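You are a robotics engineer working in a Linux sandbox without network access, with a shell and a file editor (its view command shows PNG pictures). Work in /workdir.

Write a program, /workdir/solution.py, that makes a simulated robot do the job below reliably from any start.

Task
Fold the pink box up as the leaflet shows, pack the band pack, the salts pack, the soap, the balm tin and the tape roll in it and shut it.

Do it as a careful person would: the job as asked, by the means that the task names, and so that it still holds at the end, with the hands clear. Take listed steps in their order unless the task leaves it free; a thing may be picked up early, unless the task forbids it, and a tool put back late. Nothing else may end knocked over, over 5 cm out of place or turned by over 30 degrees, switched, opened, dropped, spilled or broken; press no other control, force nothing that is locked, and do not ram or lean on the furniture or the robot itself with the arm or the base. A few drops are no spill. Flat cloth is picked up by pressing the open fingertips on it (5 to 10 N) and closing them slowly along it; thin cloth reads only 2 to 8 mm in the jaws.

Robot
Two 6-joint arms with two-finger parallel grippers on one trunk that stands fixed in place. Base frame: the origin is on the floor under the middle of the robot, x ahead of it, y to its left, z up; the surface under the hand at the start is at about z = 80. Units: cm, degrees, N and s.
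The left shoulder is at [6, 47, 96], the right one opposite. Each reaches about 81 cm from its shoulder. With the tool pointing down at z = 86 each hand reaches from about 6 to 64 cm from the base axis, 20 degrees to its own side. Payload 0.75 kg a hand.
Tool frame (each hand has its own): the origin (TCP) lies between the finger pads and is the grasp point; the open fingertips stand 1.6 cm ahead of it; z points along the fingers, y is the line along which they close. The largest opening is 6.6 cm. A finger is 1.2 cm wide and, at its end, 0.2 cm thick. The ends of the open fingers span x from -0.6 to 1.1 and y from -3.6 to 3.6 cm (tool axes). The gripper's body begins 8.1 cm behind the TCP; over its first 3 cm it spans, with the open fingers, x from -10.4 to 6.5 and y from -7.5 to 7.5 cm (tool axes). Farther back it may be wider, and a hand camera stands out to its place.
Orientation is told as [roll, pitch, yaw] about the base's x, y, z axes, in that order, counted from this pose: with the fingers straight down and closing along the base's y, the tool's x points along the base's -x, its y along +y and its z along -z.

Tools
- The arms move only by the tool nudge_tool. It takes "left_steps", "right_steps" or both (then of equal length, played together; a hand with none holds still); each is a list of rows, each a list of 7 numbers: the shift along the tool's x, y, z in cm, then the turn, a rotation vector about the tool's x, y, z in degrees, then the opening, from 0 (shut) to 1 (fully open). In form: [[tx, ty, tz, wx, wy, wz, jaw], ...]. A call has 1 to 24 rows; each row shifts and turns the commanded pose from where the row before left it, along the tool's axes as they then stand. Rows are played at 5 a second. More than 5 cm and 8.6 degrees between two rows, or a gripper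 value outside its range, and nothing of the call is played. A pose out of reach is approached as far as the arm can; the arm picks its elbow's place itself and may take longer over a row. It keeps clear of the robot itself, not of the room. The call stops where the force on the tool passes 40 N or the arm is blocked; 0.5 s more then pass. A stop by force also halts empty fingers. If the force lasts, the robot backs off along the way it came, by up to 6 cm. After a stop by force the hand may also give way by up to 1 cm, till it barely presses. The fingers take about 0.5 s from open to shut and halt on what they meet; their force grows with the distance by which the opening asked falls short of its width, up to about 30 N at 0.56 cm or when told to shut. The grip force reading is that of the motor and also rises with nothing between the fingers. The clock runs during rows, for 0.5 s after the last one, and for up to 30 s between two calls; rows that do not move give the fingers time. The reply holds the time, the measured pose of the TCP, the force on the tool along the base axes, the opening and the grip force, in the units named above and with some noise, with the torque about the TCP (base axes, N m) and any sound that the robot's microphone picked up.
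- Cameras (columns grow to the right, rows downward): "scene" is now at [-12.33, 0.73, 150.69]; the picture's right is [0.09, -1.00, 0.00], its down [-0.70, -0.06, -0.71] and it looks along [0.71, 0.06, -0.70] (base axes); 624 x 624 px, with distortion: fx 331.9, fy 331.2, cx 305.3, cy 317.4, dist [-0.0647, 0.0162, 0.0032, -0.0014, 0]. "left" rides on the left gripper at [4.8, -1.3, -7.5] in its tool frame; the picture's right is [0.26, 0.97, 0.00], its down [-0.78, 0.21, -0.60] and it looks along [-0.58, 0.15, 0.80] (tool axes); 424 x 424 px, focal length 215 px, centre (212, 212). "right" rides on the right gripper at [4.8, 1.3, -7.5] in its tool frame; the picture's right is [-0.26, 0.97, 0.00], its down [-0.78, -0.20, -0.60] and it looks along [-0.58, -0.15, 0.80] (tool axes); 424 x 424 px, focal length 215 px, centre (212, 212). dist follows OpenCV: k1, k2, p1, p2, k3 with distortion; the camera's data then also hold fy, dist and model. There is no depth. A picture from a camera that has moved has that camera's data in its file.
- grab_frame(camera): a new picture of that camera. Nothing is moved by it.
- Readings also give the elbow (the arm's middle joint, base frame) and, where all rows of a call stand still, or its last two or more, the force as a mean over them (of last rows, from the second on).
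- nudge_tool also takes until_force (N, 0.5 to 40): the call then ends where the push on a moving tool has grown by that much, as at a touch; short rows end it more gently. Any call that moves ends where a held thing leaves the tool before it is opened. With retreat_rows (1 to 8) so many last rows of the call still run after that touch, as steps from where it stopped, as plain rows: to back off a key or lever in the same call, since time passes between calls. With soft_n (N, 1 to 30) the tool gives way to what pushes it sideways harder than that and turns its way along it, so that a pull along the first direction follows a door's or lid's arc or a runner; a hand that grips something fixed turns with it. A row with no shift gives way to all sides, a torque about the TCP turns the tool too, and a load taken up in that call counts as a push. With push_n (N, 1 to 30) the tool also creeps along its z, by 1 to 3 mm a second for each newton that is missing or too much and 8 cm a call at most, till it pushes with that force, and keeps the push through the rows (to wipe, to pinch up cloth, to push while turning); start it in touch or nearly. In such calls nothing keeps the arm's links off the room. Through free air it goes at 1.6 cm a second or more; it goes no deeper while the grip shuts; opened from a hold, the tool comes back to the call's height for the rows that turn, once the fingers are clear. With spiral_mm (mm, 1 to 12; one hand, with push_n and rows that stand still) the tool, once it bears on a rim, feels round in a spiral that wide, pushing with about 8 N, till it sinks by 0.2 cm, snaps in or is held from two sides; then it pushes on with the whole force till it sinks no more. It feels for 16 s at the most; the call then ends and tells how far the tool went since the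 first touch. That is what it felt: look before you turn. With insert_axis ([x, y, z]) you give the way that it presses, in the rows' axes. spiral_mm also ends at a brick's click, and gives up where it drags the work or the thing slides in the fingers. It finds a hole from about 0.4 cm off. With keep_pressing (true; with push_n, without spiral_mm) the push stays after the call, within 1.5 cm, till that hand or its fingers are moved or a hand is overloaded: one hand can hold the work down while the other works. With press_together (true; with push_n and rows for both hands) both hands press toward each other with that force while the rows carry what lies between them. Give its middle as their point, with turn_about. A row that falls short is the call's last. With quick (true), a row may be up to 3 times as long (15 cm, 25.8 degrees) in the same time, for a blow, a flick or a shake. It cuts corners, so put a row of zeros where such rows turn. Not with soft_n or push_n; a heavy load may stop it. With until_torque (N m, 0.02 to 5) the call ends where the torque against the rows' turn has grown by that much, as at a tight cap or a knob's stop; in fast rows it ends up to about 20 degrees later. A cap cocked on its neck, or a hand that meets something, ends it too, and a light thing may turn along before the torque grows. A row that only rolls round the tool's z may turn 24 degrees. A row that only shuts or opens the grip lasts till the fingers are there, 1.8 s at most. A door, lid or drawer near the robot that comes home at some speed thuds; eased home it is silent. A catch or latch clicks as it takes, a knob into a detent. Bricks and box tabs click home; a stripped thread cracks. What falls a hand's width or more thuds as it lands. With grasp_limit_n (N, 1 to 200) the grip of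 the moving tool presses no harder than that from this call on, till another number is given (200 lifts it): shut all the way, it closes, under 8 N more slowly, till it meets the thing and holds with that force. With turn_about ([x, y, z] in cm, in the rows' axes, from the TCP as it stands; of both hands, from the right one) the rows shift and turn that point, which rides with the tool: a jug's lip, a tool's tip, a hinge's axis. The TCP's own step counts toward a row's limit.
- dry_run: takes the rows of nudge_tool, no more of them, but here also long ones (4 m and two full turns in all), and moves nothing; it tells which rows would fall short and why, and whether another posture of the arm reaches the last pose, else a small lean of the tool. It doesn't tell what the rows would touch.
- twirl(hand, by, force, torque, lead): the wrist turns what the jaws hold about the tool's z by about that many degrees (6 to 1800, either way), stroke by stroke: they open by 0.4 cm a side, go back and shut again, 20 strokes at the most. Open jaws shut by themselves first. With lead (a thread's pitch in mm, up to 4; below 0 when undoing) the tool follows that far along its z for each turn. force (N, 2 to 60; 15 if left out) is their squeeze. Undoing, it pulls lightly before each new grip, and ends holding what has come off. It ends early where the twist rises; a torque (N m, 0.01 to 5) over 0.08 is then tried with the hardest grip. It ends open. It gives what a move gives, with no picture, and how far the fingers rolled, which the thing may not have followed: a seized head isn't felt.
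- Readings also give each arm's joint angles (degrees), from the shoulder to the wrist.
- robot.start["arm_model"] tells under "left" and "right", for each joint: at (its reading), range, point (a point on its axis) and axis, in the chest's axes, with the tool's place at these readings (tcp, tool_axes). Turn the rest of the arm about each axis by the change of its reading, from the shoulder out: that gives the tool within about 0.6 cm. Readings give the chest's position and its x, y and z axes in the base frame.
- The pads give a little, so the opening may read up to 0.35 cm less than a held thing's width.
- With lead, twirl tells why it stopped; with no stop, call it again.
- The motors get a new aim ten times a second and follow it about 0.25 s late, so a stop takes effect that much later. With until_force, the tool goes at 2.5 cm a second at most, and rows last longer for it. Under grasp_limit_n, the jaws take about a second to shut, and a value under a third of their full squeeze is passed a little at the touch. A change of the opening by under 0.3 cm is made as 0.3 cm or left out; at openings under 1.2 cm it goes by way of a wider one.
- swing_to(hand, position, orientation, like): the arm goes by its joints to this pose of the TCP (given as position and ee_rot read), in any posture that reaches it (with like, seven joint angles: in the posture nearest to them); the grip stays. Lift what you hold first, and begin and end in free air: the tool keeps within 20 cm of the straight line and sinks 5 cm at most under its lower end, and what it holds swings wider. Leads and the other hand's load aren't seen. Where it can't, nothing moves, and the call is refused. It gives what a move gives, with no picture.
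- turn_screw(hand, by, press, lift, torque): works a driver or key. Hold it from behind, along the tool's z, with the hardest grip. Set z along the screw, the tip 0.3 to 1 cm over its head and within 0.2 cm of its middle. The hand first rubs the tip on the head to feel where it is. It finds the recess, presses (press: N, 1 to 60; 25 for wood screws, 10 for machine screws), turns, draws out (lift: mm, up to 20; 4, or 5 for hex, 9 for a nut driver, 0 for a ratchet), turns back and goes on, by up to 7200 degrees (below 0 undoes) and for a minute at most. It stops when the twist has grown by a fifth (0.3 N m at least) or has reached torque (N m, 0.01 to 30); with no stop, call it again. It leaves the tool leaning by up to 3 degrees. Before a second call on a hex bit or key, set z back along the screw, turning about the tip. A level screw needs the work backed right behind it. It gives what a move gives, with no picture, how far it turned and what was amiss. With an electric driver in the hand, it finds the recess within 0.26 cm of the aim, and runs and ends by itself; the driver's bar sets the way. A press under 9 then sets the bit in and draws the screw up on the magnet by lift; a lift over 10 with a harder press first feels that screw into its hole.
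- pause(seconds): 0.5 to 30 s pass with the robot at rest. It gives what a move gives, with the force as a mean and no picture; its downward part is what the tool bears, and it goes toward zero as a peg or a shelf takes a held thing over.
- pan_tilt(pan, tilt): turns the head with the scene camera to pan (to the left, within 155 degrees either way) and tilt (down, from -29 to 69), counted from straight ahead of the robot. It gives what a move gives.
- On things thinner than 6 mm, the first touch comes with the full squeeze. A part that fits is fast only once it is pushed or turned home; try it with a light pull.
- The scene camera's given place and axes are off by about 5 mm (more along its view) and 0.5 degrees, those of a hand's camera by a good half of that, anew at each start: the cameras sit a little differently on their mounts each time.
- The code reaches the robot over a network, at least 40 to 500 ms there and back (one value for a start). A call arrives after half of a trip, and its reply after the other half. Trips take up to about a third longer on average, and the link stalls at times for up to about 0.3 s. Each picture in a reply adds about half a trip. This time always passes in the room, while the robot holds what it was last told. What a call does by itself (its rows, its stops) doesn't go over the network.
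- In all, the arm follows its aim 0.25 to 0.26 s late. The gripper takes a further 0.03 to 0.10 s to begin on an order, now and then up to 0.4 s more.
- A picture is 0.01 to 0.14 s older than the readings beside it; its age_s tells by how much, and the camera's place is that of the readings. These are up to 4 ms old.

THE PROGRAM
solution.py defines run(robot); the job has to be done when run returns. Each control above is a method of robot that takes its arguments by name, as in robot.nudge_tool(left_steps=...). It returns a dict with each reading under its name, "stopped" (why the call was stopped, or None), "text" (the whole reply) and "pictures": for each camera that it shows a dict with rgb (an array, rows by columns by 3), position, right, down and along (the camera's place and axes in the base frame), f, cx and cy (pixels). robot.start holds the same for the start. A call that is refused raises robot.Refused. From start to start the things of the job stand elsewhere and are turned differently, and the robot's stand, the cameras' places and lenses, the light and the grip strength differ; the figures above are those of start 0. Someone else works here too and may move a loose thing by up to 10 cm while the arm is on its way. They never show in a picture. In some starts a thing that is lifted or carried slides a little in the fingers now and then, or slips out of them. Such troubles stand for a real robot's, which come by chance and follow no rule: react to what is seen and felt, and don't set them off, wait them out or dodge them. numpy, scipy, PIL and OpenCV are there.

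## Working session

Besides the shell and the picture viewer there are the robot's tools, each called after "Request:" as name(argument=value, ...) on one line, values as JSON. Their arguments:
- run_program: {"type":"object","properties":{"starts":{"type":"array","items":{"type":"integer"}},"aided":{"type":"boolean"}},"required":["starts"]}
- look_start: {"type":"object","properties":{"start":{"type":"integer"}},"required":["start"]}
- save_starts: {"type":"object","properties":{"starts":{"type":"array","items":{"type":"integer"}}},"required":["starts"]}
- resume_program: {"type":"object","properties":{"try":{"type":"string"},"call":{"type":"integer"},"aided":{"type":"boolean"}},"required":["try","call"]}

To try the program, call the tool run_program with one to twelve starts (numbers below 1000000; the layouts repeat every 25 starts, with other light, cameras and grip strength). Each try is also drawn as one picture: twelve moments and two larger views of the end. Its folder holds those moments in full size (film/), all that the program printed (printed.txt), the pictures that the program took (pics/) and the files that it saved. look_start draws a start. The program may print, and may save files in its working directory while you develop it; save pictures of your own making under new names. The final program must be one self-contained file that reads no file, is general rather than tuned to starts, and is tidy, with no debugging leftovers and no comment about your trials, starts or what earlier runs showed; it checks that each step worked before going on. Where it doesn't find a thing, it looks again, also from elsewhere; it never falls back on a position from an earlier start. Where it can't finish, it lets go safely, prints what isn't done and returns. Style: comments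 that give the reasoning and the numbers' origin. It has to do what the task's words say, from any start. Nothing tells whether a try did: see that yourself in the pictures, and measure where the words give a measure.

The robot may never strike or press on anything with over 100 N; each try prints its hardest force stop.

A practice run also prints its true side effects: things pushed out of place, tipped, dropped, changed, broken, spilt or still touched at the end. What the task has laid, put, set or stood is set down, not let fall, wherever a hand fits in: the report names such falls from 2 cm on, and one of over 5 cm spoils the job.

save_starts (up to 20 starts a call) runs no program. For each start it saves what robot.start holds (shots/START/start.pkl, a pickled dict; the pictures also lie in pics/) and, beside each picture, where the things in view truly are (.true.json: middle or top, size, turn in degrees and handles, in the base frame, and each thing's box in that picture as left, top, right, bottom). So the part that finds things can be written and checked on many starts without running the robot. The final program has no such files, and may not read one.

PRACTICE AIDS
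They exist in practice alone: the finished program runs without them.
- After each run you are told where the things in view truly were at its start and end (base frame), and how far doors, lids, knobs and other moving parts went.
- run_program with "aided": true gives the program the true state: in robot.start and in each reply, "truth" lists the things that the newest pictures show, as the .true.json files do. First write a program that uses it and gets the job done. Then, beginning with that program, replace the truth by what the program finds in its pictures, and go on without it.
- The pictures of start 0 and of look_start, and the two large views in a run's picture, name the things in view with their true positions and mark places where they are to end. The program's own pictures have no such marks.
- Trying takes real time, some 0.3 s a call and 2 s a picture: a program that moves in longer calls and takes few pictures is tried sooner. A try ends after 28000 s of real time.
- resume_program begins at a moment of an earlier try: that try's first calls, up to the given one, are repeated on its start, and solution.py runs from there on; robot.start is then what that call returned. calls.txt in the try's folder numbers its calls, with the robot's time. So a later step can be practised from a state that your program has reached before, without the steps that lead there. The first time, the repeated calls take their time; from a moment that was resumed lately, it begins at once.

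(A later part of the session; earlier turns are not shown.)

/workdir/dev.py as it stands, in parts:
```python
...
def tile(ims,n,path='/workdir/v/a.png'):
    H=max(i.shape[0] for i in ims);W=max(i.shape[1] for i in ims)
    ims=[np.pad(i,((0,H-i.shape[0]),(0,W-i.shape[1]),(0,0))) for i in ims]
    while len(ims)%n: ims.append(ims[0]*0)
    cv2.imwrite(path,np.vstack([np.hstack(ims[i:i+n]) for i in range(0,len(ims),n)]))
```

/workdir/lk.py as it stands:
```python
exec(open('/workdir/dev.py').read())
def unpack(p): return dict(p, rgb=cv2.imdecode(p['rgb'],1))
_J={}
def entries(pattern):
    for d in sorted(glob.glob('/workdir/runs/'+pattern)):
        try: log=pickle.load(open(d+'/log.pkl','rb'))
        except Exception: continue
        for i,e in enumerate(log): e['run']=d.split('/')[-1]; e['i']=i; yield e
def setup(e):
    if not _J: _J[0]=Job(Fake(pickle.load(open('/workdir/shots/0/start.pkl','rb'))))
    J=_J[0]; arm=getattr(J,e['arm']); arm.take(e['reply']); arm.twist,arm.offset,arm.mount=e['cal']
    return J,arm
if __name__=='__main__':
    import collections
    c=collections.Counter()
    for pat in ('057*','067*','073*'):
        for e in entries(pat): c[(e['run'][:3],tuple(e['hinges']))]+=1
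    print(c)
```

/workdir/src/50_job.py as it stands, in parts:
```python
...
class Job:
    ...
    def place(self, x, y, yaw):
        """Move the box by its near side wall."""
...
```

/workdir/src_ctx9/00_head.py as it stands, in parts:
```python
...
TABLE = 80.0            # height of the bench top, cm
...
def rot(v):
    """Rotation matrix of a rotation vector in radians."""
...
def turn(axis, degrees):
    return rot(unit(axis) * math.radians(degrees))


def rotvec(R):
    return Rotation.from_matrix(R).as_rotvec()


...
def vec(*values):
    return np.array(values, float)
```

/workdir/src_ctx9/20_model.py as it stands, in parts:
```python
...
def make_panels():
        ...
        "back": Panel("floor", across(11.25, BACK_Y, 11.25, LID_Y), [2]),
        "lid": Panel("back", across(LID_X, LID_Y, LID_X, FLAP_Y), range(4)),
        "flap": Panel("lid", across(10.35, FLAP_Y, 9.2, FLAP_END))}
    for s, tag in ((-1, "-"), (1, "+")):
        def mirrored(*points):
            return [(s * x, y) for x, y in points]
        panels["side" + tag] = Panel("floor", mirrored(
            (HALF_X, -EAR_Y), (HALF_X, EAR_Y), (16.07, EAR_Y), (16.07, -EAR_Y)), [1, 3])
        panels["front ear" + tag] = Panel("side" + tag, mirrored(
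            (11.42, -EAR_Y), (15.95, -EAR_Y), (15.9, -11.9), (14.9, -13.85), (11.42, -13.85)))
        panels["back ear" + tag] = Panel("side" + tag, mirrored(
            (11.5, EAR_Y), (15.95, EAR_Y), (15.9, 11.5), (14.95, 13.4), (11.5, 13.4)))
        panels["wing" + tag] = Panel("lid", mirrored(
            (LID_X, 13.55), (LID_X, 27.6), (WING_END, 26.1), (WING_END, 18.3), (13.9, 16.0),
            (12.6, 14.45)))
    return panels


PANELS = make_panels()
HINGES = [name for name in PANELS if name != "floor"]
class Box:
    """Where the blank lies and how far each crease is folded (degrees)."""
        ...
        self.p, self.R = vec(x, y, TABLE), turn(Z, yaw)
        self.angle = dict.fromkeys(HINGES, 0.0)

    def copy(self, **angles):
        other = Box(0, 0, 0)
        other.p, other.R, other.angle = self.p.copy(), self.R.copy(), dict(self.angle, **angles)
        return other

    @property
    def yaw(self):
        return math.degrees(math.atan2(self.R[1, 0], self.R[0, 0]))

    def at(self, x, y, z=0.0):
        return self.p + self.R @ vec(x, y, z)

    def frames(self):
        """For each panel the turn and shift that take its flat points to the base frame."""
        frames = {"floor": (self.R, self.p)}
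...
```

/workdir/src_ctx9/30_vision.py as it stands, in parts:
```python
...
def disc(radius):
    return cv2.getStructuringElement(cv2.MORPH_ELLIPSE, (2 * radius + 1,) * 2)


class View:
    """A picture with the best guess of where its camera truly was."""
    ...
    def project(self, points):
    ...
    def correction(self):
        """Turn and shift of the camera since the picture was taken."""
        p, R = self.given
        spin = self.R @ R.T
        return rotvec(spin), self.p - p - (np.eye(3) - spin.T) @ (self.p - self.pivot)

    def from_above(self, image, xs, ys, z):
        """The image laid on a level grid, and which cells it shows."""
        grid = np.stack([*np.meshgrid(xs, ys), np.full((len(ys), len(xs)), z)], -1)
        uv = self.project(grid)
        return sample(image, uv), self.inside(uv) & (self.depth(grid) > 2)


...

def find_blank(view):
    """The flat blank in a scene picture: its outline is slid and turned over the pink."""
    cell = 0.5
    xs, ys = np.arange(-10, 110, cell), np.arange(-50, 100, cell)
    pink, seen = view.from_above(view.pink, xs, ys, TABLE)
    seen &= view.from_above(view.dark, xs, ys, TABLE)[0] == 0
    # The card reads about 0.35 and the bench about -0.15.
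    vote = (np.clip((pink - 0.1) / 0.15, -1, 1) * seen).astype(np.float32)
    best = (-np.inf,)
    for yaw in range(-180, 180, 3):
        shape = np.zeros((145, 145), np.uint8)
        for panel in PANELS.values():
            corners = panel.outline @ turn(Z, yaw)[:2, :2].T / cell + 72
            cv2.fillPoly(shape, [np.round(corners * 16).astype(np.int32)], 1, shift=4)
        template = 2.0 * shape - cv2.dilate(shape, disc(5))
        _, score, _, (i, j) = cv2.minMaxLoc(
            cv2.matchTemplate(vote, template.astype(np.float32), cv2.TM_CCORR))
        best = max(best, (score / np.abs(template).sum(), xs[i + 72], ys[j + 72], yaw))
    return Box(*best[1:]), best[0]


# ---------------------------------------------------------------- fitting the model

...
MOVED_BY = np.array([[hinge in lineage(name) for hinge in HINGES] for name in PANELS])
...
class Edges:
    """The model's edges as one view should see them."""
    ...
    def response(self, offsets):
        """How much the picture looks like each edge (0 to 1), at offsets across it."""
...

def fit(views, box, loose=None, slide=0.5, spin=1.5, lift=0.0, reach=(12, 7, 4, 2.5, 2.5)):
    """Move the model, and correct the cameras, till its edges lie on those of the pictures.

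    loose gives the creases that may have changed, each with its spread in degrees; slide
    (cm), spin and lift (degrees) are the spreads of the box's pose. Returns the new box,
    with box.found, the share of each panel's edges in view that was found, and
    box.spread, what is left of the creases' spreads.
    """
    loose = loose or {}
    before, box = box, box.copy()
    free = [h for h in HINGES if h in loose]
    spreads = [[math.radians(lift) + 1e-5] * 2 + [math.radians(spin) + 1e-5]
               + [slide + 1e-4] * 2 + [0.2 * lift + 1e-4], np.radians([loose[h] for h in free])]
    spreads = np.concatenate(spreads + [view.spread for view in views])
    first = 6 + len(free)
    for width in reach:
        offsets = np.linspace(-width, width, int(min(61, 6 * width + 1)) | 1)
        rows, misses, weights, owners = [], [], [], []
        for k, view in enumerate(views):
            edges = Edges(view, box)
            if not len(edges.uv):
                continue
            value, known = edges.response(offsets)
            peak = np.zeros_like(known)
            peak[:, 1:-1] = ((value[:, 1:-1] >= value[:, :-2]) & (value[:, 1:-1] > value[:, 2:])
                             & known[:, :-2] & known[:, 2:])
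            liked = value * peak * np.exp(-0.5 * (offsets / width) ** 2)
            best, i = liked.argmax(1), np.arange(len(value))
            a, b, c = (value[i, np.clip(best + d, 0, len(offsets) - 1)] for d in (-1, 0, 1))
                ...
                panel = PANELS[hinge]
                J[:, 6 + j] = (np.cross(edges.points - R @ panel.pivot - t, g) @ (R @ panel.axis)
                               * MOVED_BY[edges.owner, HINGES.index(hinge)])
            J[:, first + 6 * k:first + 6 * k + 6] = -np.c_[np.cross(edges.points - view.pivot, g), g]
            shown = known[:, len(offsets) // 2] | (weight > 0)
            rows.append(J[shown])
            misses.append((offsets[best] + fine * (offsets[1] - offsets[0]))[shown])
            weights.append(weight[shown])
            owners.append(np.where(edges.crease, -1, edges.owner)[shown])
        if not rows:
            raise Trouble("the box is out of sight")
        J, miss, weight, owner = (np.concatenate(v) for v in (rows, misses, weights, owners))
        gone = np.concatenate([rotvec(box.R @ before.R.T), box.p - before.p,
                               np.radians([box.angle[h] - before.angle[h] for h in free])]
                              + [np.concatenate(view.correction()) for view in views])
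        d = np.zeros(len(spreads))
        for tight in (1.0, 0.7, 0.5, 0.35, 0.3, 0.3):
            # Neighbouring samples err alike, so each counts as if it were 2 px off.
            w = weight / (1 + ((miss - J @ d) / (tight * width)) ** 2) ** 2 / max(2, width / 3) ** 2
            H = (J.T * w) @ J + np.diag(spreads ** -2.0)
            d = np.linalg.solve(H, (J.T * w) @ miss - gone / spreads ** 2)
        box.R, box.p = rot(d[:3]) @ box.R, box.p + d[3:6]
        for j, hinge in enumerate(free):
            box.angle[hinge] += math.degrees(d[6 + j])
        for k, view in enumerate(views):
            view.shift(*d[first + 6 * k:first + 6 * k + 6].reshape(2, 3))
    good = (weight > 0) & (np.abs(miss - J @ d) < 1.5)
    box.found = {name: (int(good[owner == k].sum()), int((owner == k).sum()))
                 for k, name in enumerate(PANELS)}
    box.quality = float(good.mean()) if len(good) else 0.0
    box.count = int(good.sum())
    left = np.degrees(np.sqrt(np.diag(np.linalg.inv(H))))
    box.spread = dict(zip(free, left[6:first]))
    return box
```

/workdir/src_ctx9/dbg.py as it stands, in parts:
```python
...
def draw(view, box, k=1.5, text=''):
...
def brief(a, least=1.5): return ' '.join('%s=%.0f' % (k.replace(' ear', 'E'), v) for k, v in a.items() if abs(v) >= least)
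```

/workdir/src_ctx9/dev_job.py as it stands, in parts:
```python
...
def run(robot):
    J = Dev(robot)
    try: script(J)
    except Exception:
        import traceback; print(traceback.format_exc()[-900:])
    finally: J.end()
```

View /workdir/v/a.png

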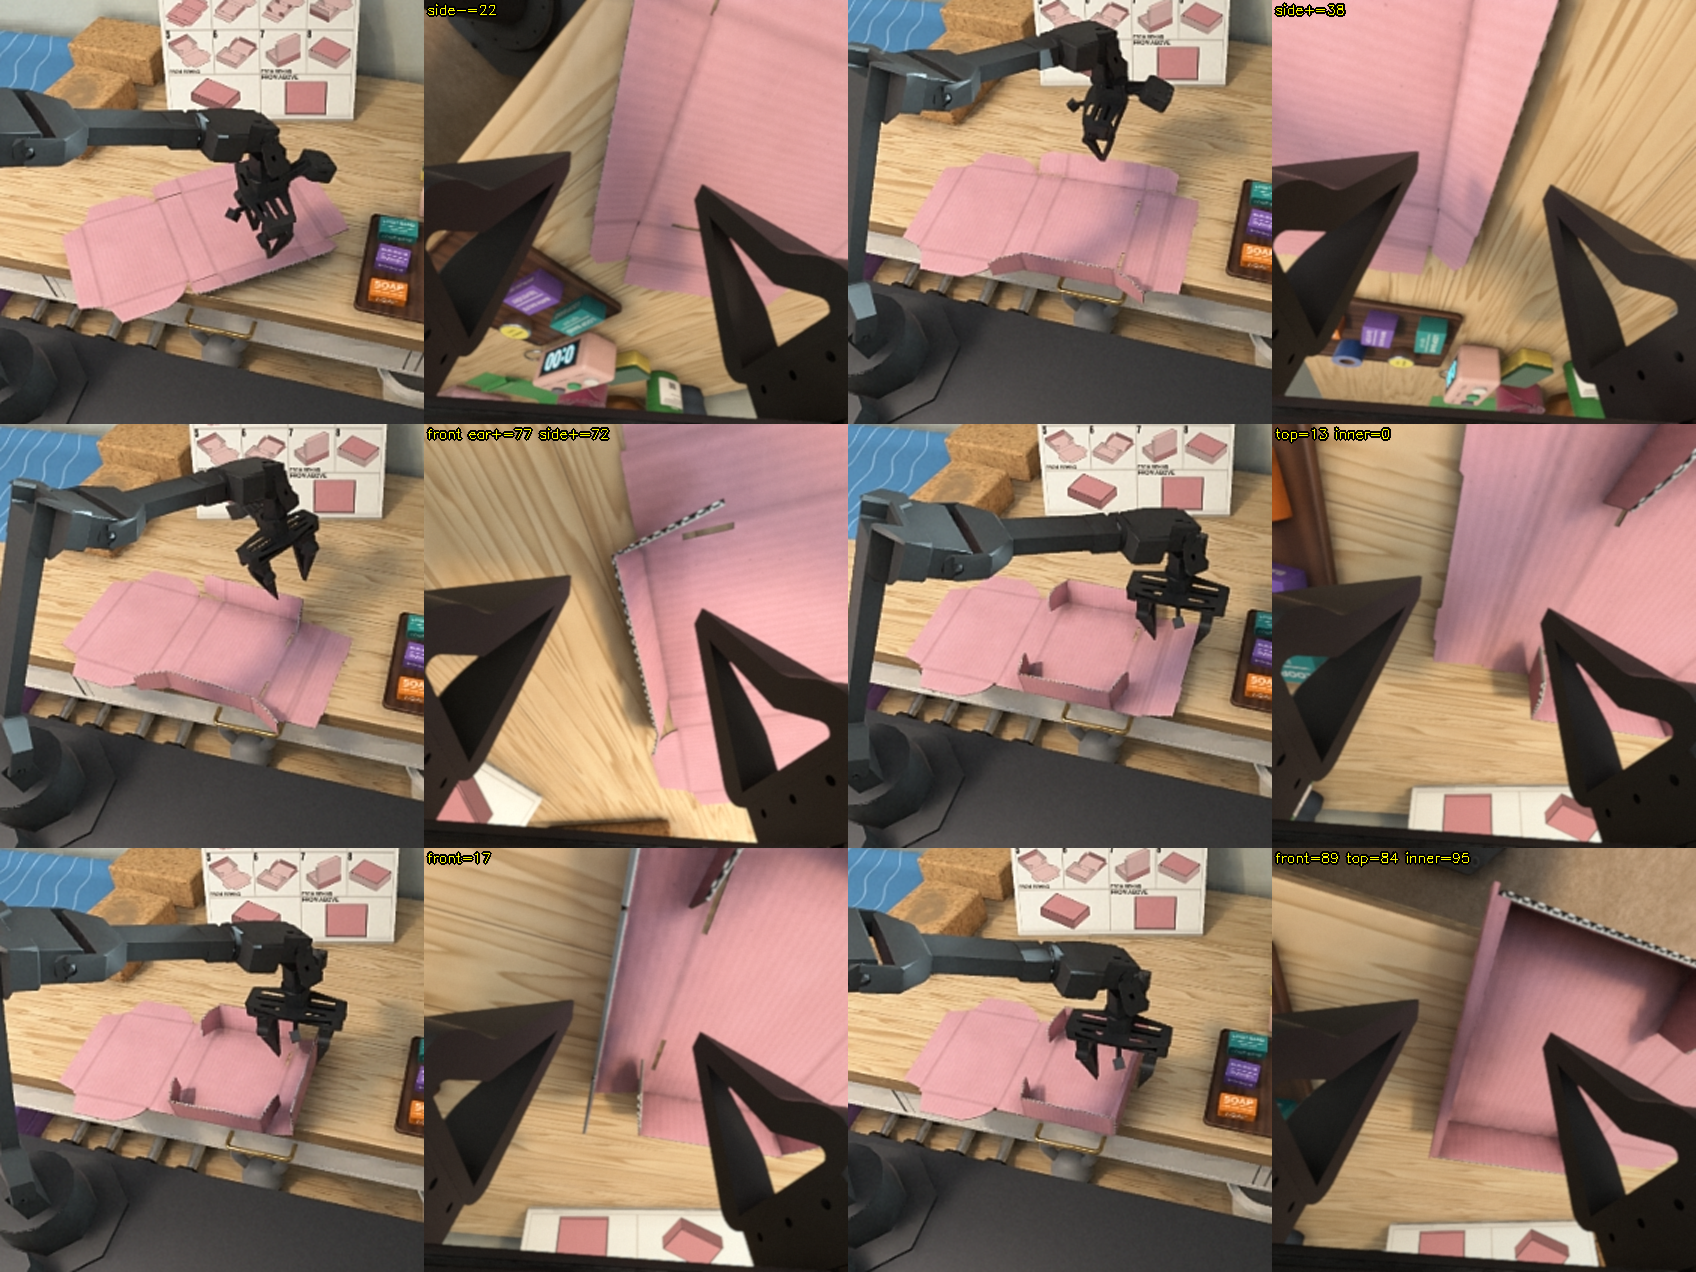

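```bash
cd /workdir && python3 - <<'E'
s=open('src/30_vision.py').read()
a=s.index('def find_blank('); b=s.index('# ---------------------------------------------------------------- fitting the model')
s=s[:a]+'''def find_blank(view, box, yaws):
    """The box in a scene picture: its outline, as folded so far, is slid and turned over the pink."""
    cell = 0.5
    xs, ys = np.arange(-10, 110, cell), np.arange(-50, 100, cell)
    pink, seen = view.from_above(view.pink, xs, ys, TABLE)
    seen &= view.from_above(view.dark, xs, ys, TABLE)[0] == 0
    # The card reads about 0.35 and the bench about -0.15.
    vote = (np.clip((pink - 0.1) / 0.15, -1, 1) * seen).astype(np.float32)
    best, box = (-np.inf,), box.copy()
    for yaw in yaws:
        shape, box.R = np.zeros((145, 145), np.uint8), turn(Z, yaw)
        for name, (R, t) in box.frames().items():
            rays = PANELS[name].outline @ R[:, :2].T + t - view.p
            corners = (view.p + rays * (TABLE - view.p[2]) / rays[:, 2:] - box.p)[:, :2] / cell + 72
            cv2.fillPoly(shape, [np.round(corners * 16).astype(np.int32)], 1, shift=4)
        template = 2.0 * shape - cv2.dilate(shape, disc(5))
        _, score, _, (i, j) = cv2.minMaxLoc(
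            cv2.matchTemplate(vote, template.astype(np.float32), cv2.TM_CCORR))
        best = max(best, (score / np.abs(template).sum(), xs[i + 72], ys[j + 72], yaw))
    return box.moved(*best[1:])


'''+s[b:]
s=s.replace("def fit(views, box, loose=None, slide=0.5, spin=1.5, lift=0.0, reach=(12, 7, 4, 2.5, 2.5)):","def fit(views, box, loose=None, slide=0.5, spin=1.5, lift=0.0, reach=(12, 7, 4, 2.5, 2.5), only=None):")
s=s.replace("            edges = Edges(view, box)\n","            edges = Edges(view, box, only)\n")
s=s.replace('''    for width in reach:
        offsets = np.linspace(-width, width, int(min(61, 6 * width + 1)) | 1)
        rows, misses, weights, owners = [], [], [], []
        for k, view in enumerate(views):
''','''    for widest in reach:
        rows, misses, weights, owners, widths, sources = [], [], [], [], [], []
        for k, view in enumerate(views):
            # Beside a hand's close view, the scene camera only holds the box in its place.
            width = widest if view.arm or len(views) == 1 else 2.0
            offsets = np.linspace(-width, width, int(min(61, 6 * width + 1)) | 1)
''')
s=s.replace('''            owners.append(np.where(edges.crease, -1, edges.owner)[shown])
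''','''            owners.append(np.where(edges.crease, -1, edges.owner)[shown])
            widths.append(np.full(shown.sum(), width))
            sources.append(np.full(shown.sum(), k))
''')
s=s.replace("J, miss, weight, owner = (np.concatenate(v) for v in (rows, misses, weights, owners))","J, miss, weight, owner, width, source = map(np.concatenate, (rows, misses, weights, owners, widths, sources))")
s=s.replace("/ max(2, width / 3) ** 2","/ np.maximum(2, width / 3) ** 2")
s=s.replace('''    box.count = int(good.sum())
''','''    box.count = int(good.sum())
    for k, view in enumerate(views):
        view.found, view.shown = int(good[source == k].sum()), int((source == k).sum())
''')
s=s.rstrip('\n')+'''


def likeness(views, box, only):
    """How well the pictures bear out the edges of some panels: found ones count for, missing ones against."""
    total = 0.0
    for view in views:
        edges = Edges(view, box, only)
        if len(edges.uv):
            offsets = np.linspace(-1, 1, 5) * (3.0 if view.arm else 1.0)
            value, known = edges.response(offsets)
            value = (value * vec(0.8, 0.95, 1, 0.95, 0.8)).max(1)
            total += ((value - 0.42) * known[:, 2] * np.where(edges.crease, 0.2, 1.0)).sum()
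    return total


def scan(views, box, hinge, angles):
    """The likeliest of some angles of a crease."""
    only = MOVED_BY[:, HINGES.index(hinge)]
    return max(angles, key=lambda a: likeness(views, box.copy(**{hinge: a}), only))


'''
open('src/30_vision.py','w').write(s)
s=open('src/20_model.py').read()
s=s.replace('''    @property
    def yaw(self):''','''    def moved(self, x, y, yaw):
        other = Box(x, y, yaw)
        other.angle = dict(self.angle)
        return other

    @property
    def yaw(self):''')
open('src/20_model.py','w').write(s)
E
cat > src/45_look.py <<'E'
def survey(scene, close, box, hinges):
    """Bring the model up to date from a scene picture and a hand's; the hinges may be at any angle."""
    still = ~MOVED_BY[:, [HINGES.index(h) for h in hinges]].any(1)
    spread, scene.spread = scene.spread, scene.spread / 100
    new = fit([scene], box, slide=2, spin=4, reach=(10, 6, 3, 2, 2), only=still)
    if new.quality < 0.7:
        other = fit([scene], find_blank(scene, box, box.yaw + np.arange(-45, 46, 3)), slide=2, spin=4,
                    reach=(5, 3, 2, 2), only=still)
        new = max(new, other, key=lambda b: b.quality)
    scene.spread, views = spread, [scene, close]
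    for hinge in hinges:
        new.angle[hinge] = scan([scene], new, hinge, [new.angle[hinge], *np.arange(*RANGE[hinge], 4)])
    new = fit(views, new, dict.fromkeys(hinges, 6.0), reach=(24, 14, 8, 4))
    for hinge in hinges:
        new.angle[hinge] = scan(views, new, hinge, [new.angle[hinge], *np.arange(*RANGE[hinge], 3)])
    loose = {h: 5.0 if h in hinges else 1.0 for h in HINGES if h in hinges or new.angle[h] > 5}
    return fit(views, new, loose, reach=(7, 4, 2.5, 2.5))


RANGE = {h: (-48, 112) if "ear" in h else (0, 112) for h in HINGES}


E
cat > t_look.py <<'E'
from lk import *
import itertools
def replay(run, show=(), quiet=False):
    E=list(entries(run)); box=None; cal={}; prev=None; out=[]; ims=[]; sc=None
    for e in E:
        J,arm=setup(e); t0=time.time()
        arm.twist,arm.offset=cal.get(e['arm'],(np.eye(3),np.zeros(3)))
        scene=View(unpack(e['scene'])); close=View(unpack(e['pic']),arm)
        scene.spread=np.r_[np.radians([.05]*3),[.05]*3]
        close.spread=np.r_[np.radians([4 if e['first'] else 1.5]*3),[.3]*3]
        hinges=list(e['hinges'])
        if box is None:
            box=find_blank(scene,Box(45,25,0),range(-180,180,3)); scene.spread=np.r_[np.radians([.4]*3),[.5]*3]
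        else:
            scene.p,scene.R=sc; scene.pivot=scene.p; scene.given=sc
            if np.linalg.norm(e['p'][:2]-prev[0])>1.0 or abs(math.degrees(math.atan2(e['R'][1,0],e['R'][0,0]))-prev[1])>2.5: box.p,box.R=e['p'].copy(),e['R'].copy()
            box.angle.update({h:a for h,a in e['before'].items() if a!=prev[2][h]})
        if hinges==['top','inner']: hinges=['top']
        if hinges==['front','top','inner']: box.angle.update(front=90,top=84,inner=95); hinges=[]
        if hinges and hinges[0].startswith('side') and box.angle['front ear'+hinges[0][-1]]<20 and box.angle[hinges[0]]>25: hinges+=['front ear'+hinges[0][-1],'back ear'+hinges[0][-1]]
        if len(hinges)==2 and 'ear' in hinges[0]: hinges=hinges[::-1]
        box=survey(scene,close,box,hinges); sc=scene.p,scene.R
        cal[e['arm']]=rot(close.correction()[0])@arm.twist, close.pivot-arm.read_p
        tb=e['tb'] or (box.p,box.yaw); prev=np.array(tb[0][:2]),tb[1],e['true']
        err={h:box.angle[h]-a for h,a in e['known'].items()}
        txt='%s %2d %s s%d/%d h%d/%d d%s %+.1f off%s tw%s %s | %s %.1fs'%(run[:3]+run[9:],e['i'],e['arm'][0],scene.found,scene.shown,close.found,close.shown,(box.p[:2]-tb[0][:2]).round(1),box.yaw-tb[1],cal[e['arm']][1].round(1),np.degrees(rotvec(cal[e['arm']][0])).round(1),' '.join('%s=%.0f%+.0f'%(h,e['true'][h],box.angle[h]-e['true'][h]) for h in hinges),brief({h:v for h,v in err.items() if h not in hinges},6),time.time()-t0)
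        bad=max([abs(err.get(h,0)) for h in hinges]+[0])>5 or np.abs(box.p[:2]-tb[0][:2]).max()>1
        if not quiet or bad: print(('!! ' if bad else '   ')+txt)
        out+=[(h,e['true'][h],err[h]) for h in hinges if h in err]
        if e['i'] in show:
            im=draw(scene,box,2); u=(np.clip(scene.project(box.at(0,4,3)).astype(int),120,624-120))*2
            ims+=[im[u[1]-240:u[1]+240,u[0]-240:u[0]+240],draw(close,box,480/424,str(e['i']))]
        if show and e['i']>=max(show): break
    if ims: tile(ims,4 if len(ims)>2 else 2)
    return out
if __name__=='__main__':
    replay(sys.argv[1],[int(x) for x in sys.argv[2:]],len(sys.argv)>2)
E
python3 t_look.py 067_start21 | cut -c1-190
```

```text
   06721  0 l s374/384 h299/346 d[0. 0.] +0.0 off[-0.  -0.   0.2] tw[-0.2  1.8 -1.4]  |  0.7s
   06721  1 l s302/313 h106/113 d[ 0.2 -0.3] -0.5 off[ 0.1 -0.1  0.3] tw[-0.5  2.  -0.9] side-=0-2 |  0.5s
   06721  2 l s300/307 h103/115 d[ 0.2 -0.4] -0.0 off[ 0.2 -0.1  0.3] tw[-0.4  2.2 -0.7] side-=7-1 |  0.4s
   06721  3 l s283/293 h89/111 d[ 0.2 -0.4] -0.8 off[ 0.1 -0.1  0.3] tw[-0.4  2.1 -0.8] side-=22-2 |  0.4s
   06721  4 l s260/275 h86/107 d[ 0.3 -0.4] -0.2 off[ 0.1 -0.1  0.3] tw[-0.6  2.1 -0.7] side-=32-2 |  0.5s
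   06721  5 l s249/261 h58/89 d[ 0.3 -0.3] -0.5 off[-0.  -0.1  0.2] tw[-0.5  1.8 -1. ] side-=78-2 front ear-=-1+1 back ear-=-1-1 |  1.0s
   06721  6 l s267/281 h87/98 d[ 0.2 -0.5] -0.6 off[ 0.  -0.1  0.2] tw[-0.6  2.  -0.9] side-=90+1 front ear-=-26+0 back ear-=-26-4 |  1.0s
   06721  7 l s260/276 h84/91 d[ 0.2 -0.4] -0.5 off[ 0.1 -0.2  0.2] tw[-0.6  1.7 -0.7] side-=90-0 front ear-=-26+0 back ear-=-26-2 |  0.9s
   06721  8 l s240/250 h84/92 d[ 0.2 -0.3] -0.5 off[ 0.2 -0.   0.2] tw[-0.4  1.9 -0.4] side-=91+1 front ear-=-26+1 back ear-=-26-3 |  1.0s
   06721  9 l s343/351 h83/84 d[ 0.2 -0.3] -0.4 off[ 0.2 -0.1  0.3] tw[-1.3  2.1 -1.1] side+=0+0 |  0.5s
   06721 10 l s344/351 h77/80 d[ 0.2 -0.3] -0.5 off[ 0.2 -0.1  0.2] tw[-1.5  2.1 -1.2] side+=7+0 |  0.4s
   06721 11 l s344/352 h71/79 d[ 0.2 -0.3] -0.9 off[ 0.1 -0.1  0.3] tw[-1.4  2.2 -1.2] side+=20+1 |  0.5s
   06721 12 l s353/360 h62/73 d[ 0.2 -0.4] -1.1 off[ 0.1 -0.1  0.3] tw[-1.3  2.2 -1. ] side+=38+1 |  0.4s
   06721 13 l s324/340 h53/59 d[ 0.2 -0.3] -0.7 off[ 0.1 -0.1  0.3] tw[-1.3  2.2 -1.3] side+=80-0 front ear+=-1+1 back ear+=-1-4 |  0.9s
!! 06721 14 l s337/354 h52/99 d[ 0.1 -0.3] -0.4 off[ 0.2 -0.2  0.3] tw[-1.   2.2 -1.3] side+=89-90 front ear+=-21+42 back ear+=-21+40 |  0.9s
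!! 06721 15 l s318/347 h56/84 d[ 0.2 -0.2] -0.4 off[ 0.2 -0.3  0.3] tw[-1.1  2.2 -1.3] side+=89-12 front ear+=-21+1 | backE+=40 0.7s
   06721 16 l s317/338 h93/132 d[ 0.2 -0.3] -0.7 off[ 0.2 -0.3  0.3] tw[-1.   2.  -1.4] side+=72-3 front ear+=77-3 | backE+=35 0.7s
   06721 17 l s335/353 h59/63 d[ 0.2 -0.3] -0.7 off[ 0.2 -0.3  0.3] tw[-1.2  2.1 -0.9] side+=72-2 back ear+=-15-1 |  0.7s
   06721 18 l s336/348 h68/82 d[ 0.2 -0.3] -0.7 off[ 0.2 -0.3  0.2] tw[-1.4  2.2 -0.9] side+=72-2 back ear+=74+1 |  0.7s
   06721 19 l s240/250 h64/76 d[ 0.2 -0.4] -0.8 off[ 0.2 -0.1  0.3] tw[-0.4  2.  -0.9] side-=90+1 front ear-=-26+2 back ear-=-26-2 |  1.0s
   06721 20 l s246/263 h73/83 d[ 0.3 -0.4] -0.5 off[ 0.2 -0.1  0.2] tw[-0.5  2.1 -0.4] side-=90+1 front ear-=-26+1 back ear-=-26-3 |  1.0s
   06721 21 l s242/262 h91/103 d[ 0.3 -0.3] -0.4 off[ 0.2 -0.1  0.2] tw[-0.6  2.  -0.7] side-=90+1 front ear-=-26+1 |  0.7s
   06721 22 l s256/272 h90/123 d[ 0.2 -0.4] -0.4 off[ 0.1 -0.1  0.2] tw[-0.5  1.8 -0.8] side-=73+0 front ear-=77-2 |  0.7s
!! 06721 23 l s264/283 h111/131 d[ 0.2 -0.4] -0.6 off[ 0.1 -0.2  0.2] tw[-0.9  1.5 -0.9] side-=73-0 back ear-=-26-6 |  0.7s
   06721 24 l s281/291 h114/128 d[ 0.2 -0.4] -1.1 off[ 0.2 -0.2  0.3] tw[-1.1  1.8 -0.7] side-=73+0 back ear-=76+1 |  0.7s
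   06721 25 l s240/260 h91/116 d[ 0.1 -0.4] -0.8 off[ 0.2 -0.1  0.4] tw[-0.3  2.2 -0.6] side-=73+1 |  0.4s
   06721 26 l s209/229 h76/97 d[ 0.2 -0.4] -1.0 off[ 0.2 -0.1  0.4] tw[ 0.   1.8 -0.6] side-=91+2 |  0.4s
   06721 27 l s289/300 h87/115 d[ 0.2 -0.4] -0.8 off[ 0.1 -0.1  0.3] tw[-0.3  2.3 -0.9] top=0+0 |  0.4s
   06721 28 l s287/297 h81/107 d[ 0.2 -0.4] -1.1 off[ 0.  -0.1  0.2] tw[-0.2  2.2 -1. ] top=4-2 |  0.4s
   06721 29 l s294/304 h77/105 d[ 0.3 -0.3] -0.2 off[-0.  -0.1  0.1] tw[-0.   2.  -0.9] top=13-2 |  0.4s
   06721 30 l s287/302 h81/104 d[ 0.2 -0.3] -0.6 off[-0.  -0.2  0.2] tw[-0.1  1.9 -0.9] top=21-2 |  0.4s
   06721 31 l s284/303 h77/102 d[ 0.2 -0.4] -0.4 off[-0.1 -0.2  0.2] tw[-0.2  1.9 -1. ] top=28-1 |  0.4s
   06721 32 l s286/303 h80/109 d[ 0.2 -0.4] -0.2 off[-0.1 -0.2  0.2] tw[-0.1  1.9 -1.1] top=43-1 |  0.4s
   06721 33 l s256/266 h76/99 d[ 0.1 -0.3] -0.6 off[-0.1 -0.3  0.3] tw[ 0.1  2.1 -0.9] top=71-1 |  0.4s
   06721 34 l s265/274 h95/132 d[ 0.1 -0.4] -0.7 off[-0.  -0.4  0.3] tw[ 0.1  2.3 -0.7] front=-0-0 |  0.4s
   06721 35 l s261/277 h85/127 d[ 0.1 -0.3] -0.8 off[ 0.  -0.4  0.3] tw[ 0.2  2.6 -0.7] front=0-0 |  0.4s
   06721 36 l s251/278 h66/106 d[ 0.1 -0.3] -0.7 off[ 0.1 -0.3  0.3] tw[-0.1  2.5 -1. ] front=17+1 | side-=10 0.4s
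   06721 37 l s251/279 h70/101 d[ 0.1 -0.3] -0.8 off[ 0.  -0.3  0.2] tw[ 0.1  2.6 -1. ] front=29+1 | side-=12 0.5s
   06721 38 l s209/231 h30/47 d[ 0.1 -0.3] -1.5 off[ 0.1 -0.3  0.2] tw[-0.5  2.3 -1.3] front=51-3 | top=7 side+=-7 side-=13 0.4s
   06721 39 l s233/252 h118/155 d[ 0.  -0.3] -0.5 off[ 0.1 -0.4  0.3] tw[-1.4  2.  -1.4] side+=78-0 |  0.4s
   06721 40 l s217/237 h118/138 d[ 0.1 -0.4] -0.4 off[ 0.2 -0.4  0.3] tw[-1.3  1.9 -1.1] side+=89+0 | frontE+=-13 0.4s
   06721 41 l s125/142 h75/104 d[ 0.2 -0.4] -0.3 off[ 0.3 -0.2  0.2] tw[-0.4  2.2 -0.5] side-=80+1 | frontE+=-13 0.4s
   06721 42 l s142/160 h40/72 d[ 0.2 -0.3] -1.1 off[ 0.3 -0.2  0.2] tw[-0.5  2.4 -0.9] side-=92+1 | frontE-=-12 frontE+=-12 0.4s
   06721 43 l s215/242 h56/65 d[ 0.3 -0.3] -0.6 off[ 0.2 -0.3  0.2] tw[-0.8  2.1 -0.7] front=49-2 | frontE+=-12 0.4s
   06721 44 r s189/201 h55/74 d[ 0.2 -0.3] -0.2 off[-0.1 -0.2 -0.2] tw[-0.6  0.2  2. ]  | frontE-=-12 frontE+=-12 0.2s
   06721 45 l s214/243 h30/49 d[ 0.2 -0.4] -0.3 off[ 0.2 -0.2  0.3] tw[-0.4  2.1 -1.3]  | frontE+=-16 0.2s
   06721 46 l s213/241 h29/48 d[ 0.3 -0.4] -0.3 off[ 0.1 -0.1  0.3] tw[-0.4  2.3 -1.3]  |  0.2s
   06721 47 l s188/206 h60/94 d[ 0.3 -0.3] -0.2 off[ 0.1 -0.2  0.4] tw[-0.4  2.3 -0.8]  |  0.2s
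   06721 48 l s197/217 h66/106 d[ 0.2 -0.3] -0.8 off[ 0.1 -0.4  0.5] tw[-0.1  2.9 -0.8]  |  0.2s
   06721 49 l s223/251 h64/74 d[ 0.2 -0.3] -0.8 off[ 0.2 -0.4  0.4] tw[-0.6  2.7 -0.8] side+=90-1 back ear+=72+3 |  0.7s
   06721 50 l s205/234 h52/65 d[ 0.1 -0.3] -1.0 off[ 0.3 -0.4  0.3] tw[-1.   2.8 -1.2] side+=89-2 back ear+=96-2 |  0.7s
   06721 51 l s220/246 h92/100 d[ 0.1 -0.3] -0.9 off[ 0.4 -0.5  0.1] tw[-1.1  2.5 -0.7] wing+=1+1 |  0.4s
   06721 52 l s227/247 h88/98 d[ 0.2 -0.3] -0.8 off[ 0.4 -0.5  0.1] tw[-1.3  2.5 -0.8] wing+=11-2 |  0.4s
   06721 53 l s223/247 h85/100 d[ 0.1 -0.3] -0.9 off[ 0.5 -0.4  0.1] tw[-1.2  2.9 -0.4] wing+=28+0 |  0.4s
   06721 54 l s209/237 h73/89 d[ 0.1 -0.4] -1.1 off[ 0.5 -0.5  0. ] tw[-1.2  3.2 -0.6] wing+=90-1 |  0.4s
   06721 55 l s219/242 h105/116 d[ 0.  -0.3] -1.3 off[ 0.5 -0.5  0.1] tw[-1.2  2.5 -1. ] wing+=75-2 |  0.4s
   06721 56 l s209/236 h85/99 d[ 0.1 -0.4] -0.9 off[ 0.4 -0.5  0.1] tw[-1.2  2.4 -0.9] wing+=103+1 | frontE+=-16 0.4s
   06721 57 l s215/236 h79/83 d[ 0.1 -0.4] -0.8 off[ 0.6 -0.5  0.2] tw[-1.7  1.8 -0.7] flap=0+0 |  0.4s
   06721 58 l s210/237 h77/85 d[ 0.1 -0.4] -0.9 off[ 0.6 -0.6  0.3] tw[-1.7  2.  -0.5] flap=0+1 |  0.4s
   06721 59 l s216/237 h76/82 d[ 0.2 -0.4] -0.8 off[ 0.7 -0.6  0.3] tw[-1.6  2.2 -0.3] flap=0+0 |  0.4s
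   06721 60 l s209/235 h78/86 d[ 0.2 -0.4] -0.9 off[ 0.7 -0.6  0.4] tw[-1.5  2.3 -0.4] flap=0+1 |  0.4s
   06721 61 l s210/235 h77/84 d[ 0.1 -0.3] -0.9 off[ 0.7 -0.6  0.3] tw[-1.5  2.5 -0.3] flap=0+1 |  0.4s
   06721 62 l s210/235 h77/83 d[ 0.3 -0.4] -0.9 off[ 0.8 -0.7  0.4] tw[-1.4  2.5 -0.3] flap=0+1 |  0.4s
   06721 63 l s210/235 h77/83 d[ 0.2 -0.4] -1.0 off[ 0.8 -0.7  0.4] tw[-1.3  2.6 -0.4] flap=0+1 |  0.4s
   06721 64 l s211/236 h77/84 d[ 0.2 -0.4] -1.1 off[ 0.8 -0.7  0.4] tw[-1.2  2.7 -0.4] flap=0+1 |  0.5s
   06721 65 l s212/236 h76/84 d[ 0.3 -0.4] -0.2 off[ 0.8 -0.7  0.4] tw[-1.2  2.6 -0.3] flap=0+1 |  0.4s
   06721 66 l s215/236 h76/84 d[ 0.2 -0.4] -0.2 off[ 0.8 -0.8  0.4] tw[-1.2  2.7 -0.4] flap=1+2 |  0.4s
   06721 67 l s213/237 h74/83 d[ 0.2 -0.3] -0.2 off[ 0.8 -0.8  0.3] tw[-1.1  2.7 -0.4] flap=2+1 |  0.4s
   06721 68 l s212/237 h75/81 d[ 0.2 -0.3] -0.4 off[ 0.8 -0.8  0.4] tw[-1.1  2.8 -0.4] flap=30-3 |  0.4s
   06721 69 l s199/237 h61/83 d[ 0.2 -0.4] -0.4 off[ 0.8 -0.8  0.4] tw[-1.1  2.8 -0.5] flap=71+1 |  0.4s
!! 06721 70 l s110/157 h35/61 d[ 0.7 -0.6] +1.1 off[ 0.8 -0.5  0.6] tw[0.  2.9 0.3] side-=92-8 |  0.4s
!! 06721 71 l s136/170 h26/45 d[ 0.5 -0.4] +0.7 off[ 0.7 -0.4  0.6] tw[0.5 3.1 0.3] side-=91-7 |  0.4s
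   06721 72 l s151/184 h116/154 d[ 0.4 -0.4] +0.3 off[ 0.5 -0.3  0.4] tw[-1.1  2.6  0.3] side-=91+2 back ear-=76+0 |  0.7s
   06721 73 l s147/186 h123/146 d[ 0.4 -0.4] -0.0 off[ 0.3 -0.2  0.5] tw[-1.5  2.1 -0.1] side-=91+0 back ear-=94+1 |  0.7s
   06721 74 l s162/196 h112/137 d[ 0.1 -0.4] -0.6 off[ 0.4 -0.3  0.2] tw[-1.2  1.8 -0.7] wing-=0+3 |  0.4s
   06721 75 l s160/197 h105/128 d[ 0.1 -0.5] -0.9 off[ 0.3 -0.3  0.2] tw[-1.3  1.6 -0.8] wing-=25-3 |  0.4s
   06721 76 l s149/181 h105/126 d[ 0.1 -0.5] -0.7 off[ 0.3 -0.3  0.2] tw[-1.3  1.6 -0.5] wing-=84+0 |  0.4s
   06721 77 l s145/175 h116/152 d[ 0.2 -0.4] -0.6 off[ 0.3 -0.3  0.2] tw[-1.2  1.5 -0.6] wing-=103-1 |  0.4s
!! 06721 78 l s113/151 h46/72 d[ 0.4 -0.5] +0.2 off[ 0.3 -0.1  0.3] tw[-0.9  1.5 -0.4] side-=91-8 |  0.4s
   06721 79 l s99/136 h37/51 d[ 0.4 -0.5] -0.4 off[ 0.2 -0.   0.3] tw[-0.7  1.5 -0.6] side-=92-0 |  0.4s
   06721 80 l s132/176 h49/86 d[ 0.3 -0.5] -0.5 off[ 0.2 -0.   0.3] tw[-1.4  2.  -0.5]  |  0.2s
   06721 81 l s103/198 h75/92 d[ 0.2 -0.6] -0.9 off[0.2 0.2 0.1] tw[ 0.5  1.4 -0.1]  |  0.4s
   06721 82 l s171/213 h56/78 d[ 0.4 -0.4] +0.3 off[ 0.2 -0.1  0.2] tw[-0.7  1.4 -0.3]  |  0.2s
   06721 83 l s166/214 h35/45 d[ 0.4 -0.4] +0.2 off[ 0.2 -0.2  0.2] tw[-0.7  1.9 -0.6]  |  0.2s
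   06721 84 l s172/221 h47/59 d[ 0.2 -0.5] -0.0 off[ 0.2 -0.1  0.2] tw[-1.   1.7 -1. ]  |  0.2s
   06721 85 l s183/223 h74/98 d[ 0.3 -0.4] -0.3 off[ 0.2 -0.3  0.3] tw[-2.2  0.9 -1.1] flap=71+0 |  0.4s
   06721 86 r s187/223 h91/149 d[ 0.2 -0.3] -0.7 off[-0.  -0.5 -0.3] tw[-1.3 -0.   2. ]  |  0.2s
   06721 87 l s158/186 h74/99 d[ 0.4 -0.3] -0.6 off[ 0.2 -0.3  0.3] tw[-2.1  0.9 -1. ]  |  0.2s
   06721 88 l s158/172 h62/89 d[ 0.4 -0.4] -1.0 off[ 0.2 -0.3  0.3] tw[-2.1  1.  -1.2] back=27-3 lid=-0+5 flap=75-2 |  0.9s
!! 06721 89 l s80/102 h52/61 d[0.7 0.4] +1.4 off[ 0.2 -0.3  0.4] tw[-1.7  1.7 -1.5] back=88+16 lid=92-22 flap=88+5 |  0.8s
```

```bash
cd /workdir && python3 t_look.py 067_start21 14 38 70 89 | cut -c1-190
```

```text
!! 06721 14 l s337/354 h52/99 d[ 0.1 -0.3] -0.4 off[ 0.2 -0.2  0.3] tw[-1.   2.2 -1.3] side+=89-90 front ear+=-21+42 back ear+=-21+40 |  1.0s
!! 06721 15 l s318/347 h56/84 d[ 0.2 -0.2] -0.4 off[ 0.2 -0.3  0.3] tw[-1.1  2.2 -1.3] side+=89-12 front ear+=-21+1 | backE+=40 0.8s
!! 06721 23 l s264/283 h111/131 d[ 0.2 -0.4] -0.6 off[ 0.1 -0.2  0.2] tw[-0.9  1.5 -0.9] side-=73-0 back ear-=-26-6 |  0.7s
!! 06721 70 l s110/157 h35/61 d[ 0.7 -0.6] +1.1 off[ 0.8 -0.5  0.6] tw[0.  2.9 0.3] side-=92-8 |  0.4s
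!! 06721 71 l s136/170 h26/45 d[ 0.5 -0.4] +0.7 off[ 0.7 -0.4  0.6] tw[0.5 3.1 0.3] side-=91-7 |  0.4s
!! 06721 78 l s113/151 h46/72 d[ 0.4 -0.5] +0.2 off[ 0.3 -0.1  0.3] tw[-0.9  1.5 -0.4] side-=91-8 |  0.4s
!! 06721 89 l s80/102 h52/61 d[0.7 0.4] +1.4 off[ 0.2 -0.3  0.4] tw[-1.7  1.7 -1.5] back=88+16 lid=92-22 flap=88+5 |  0.8s
```

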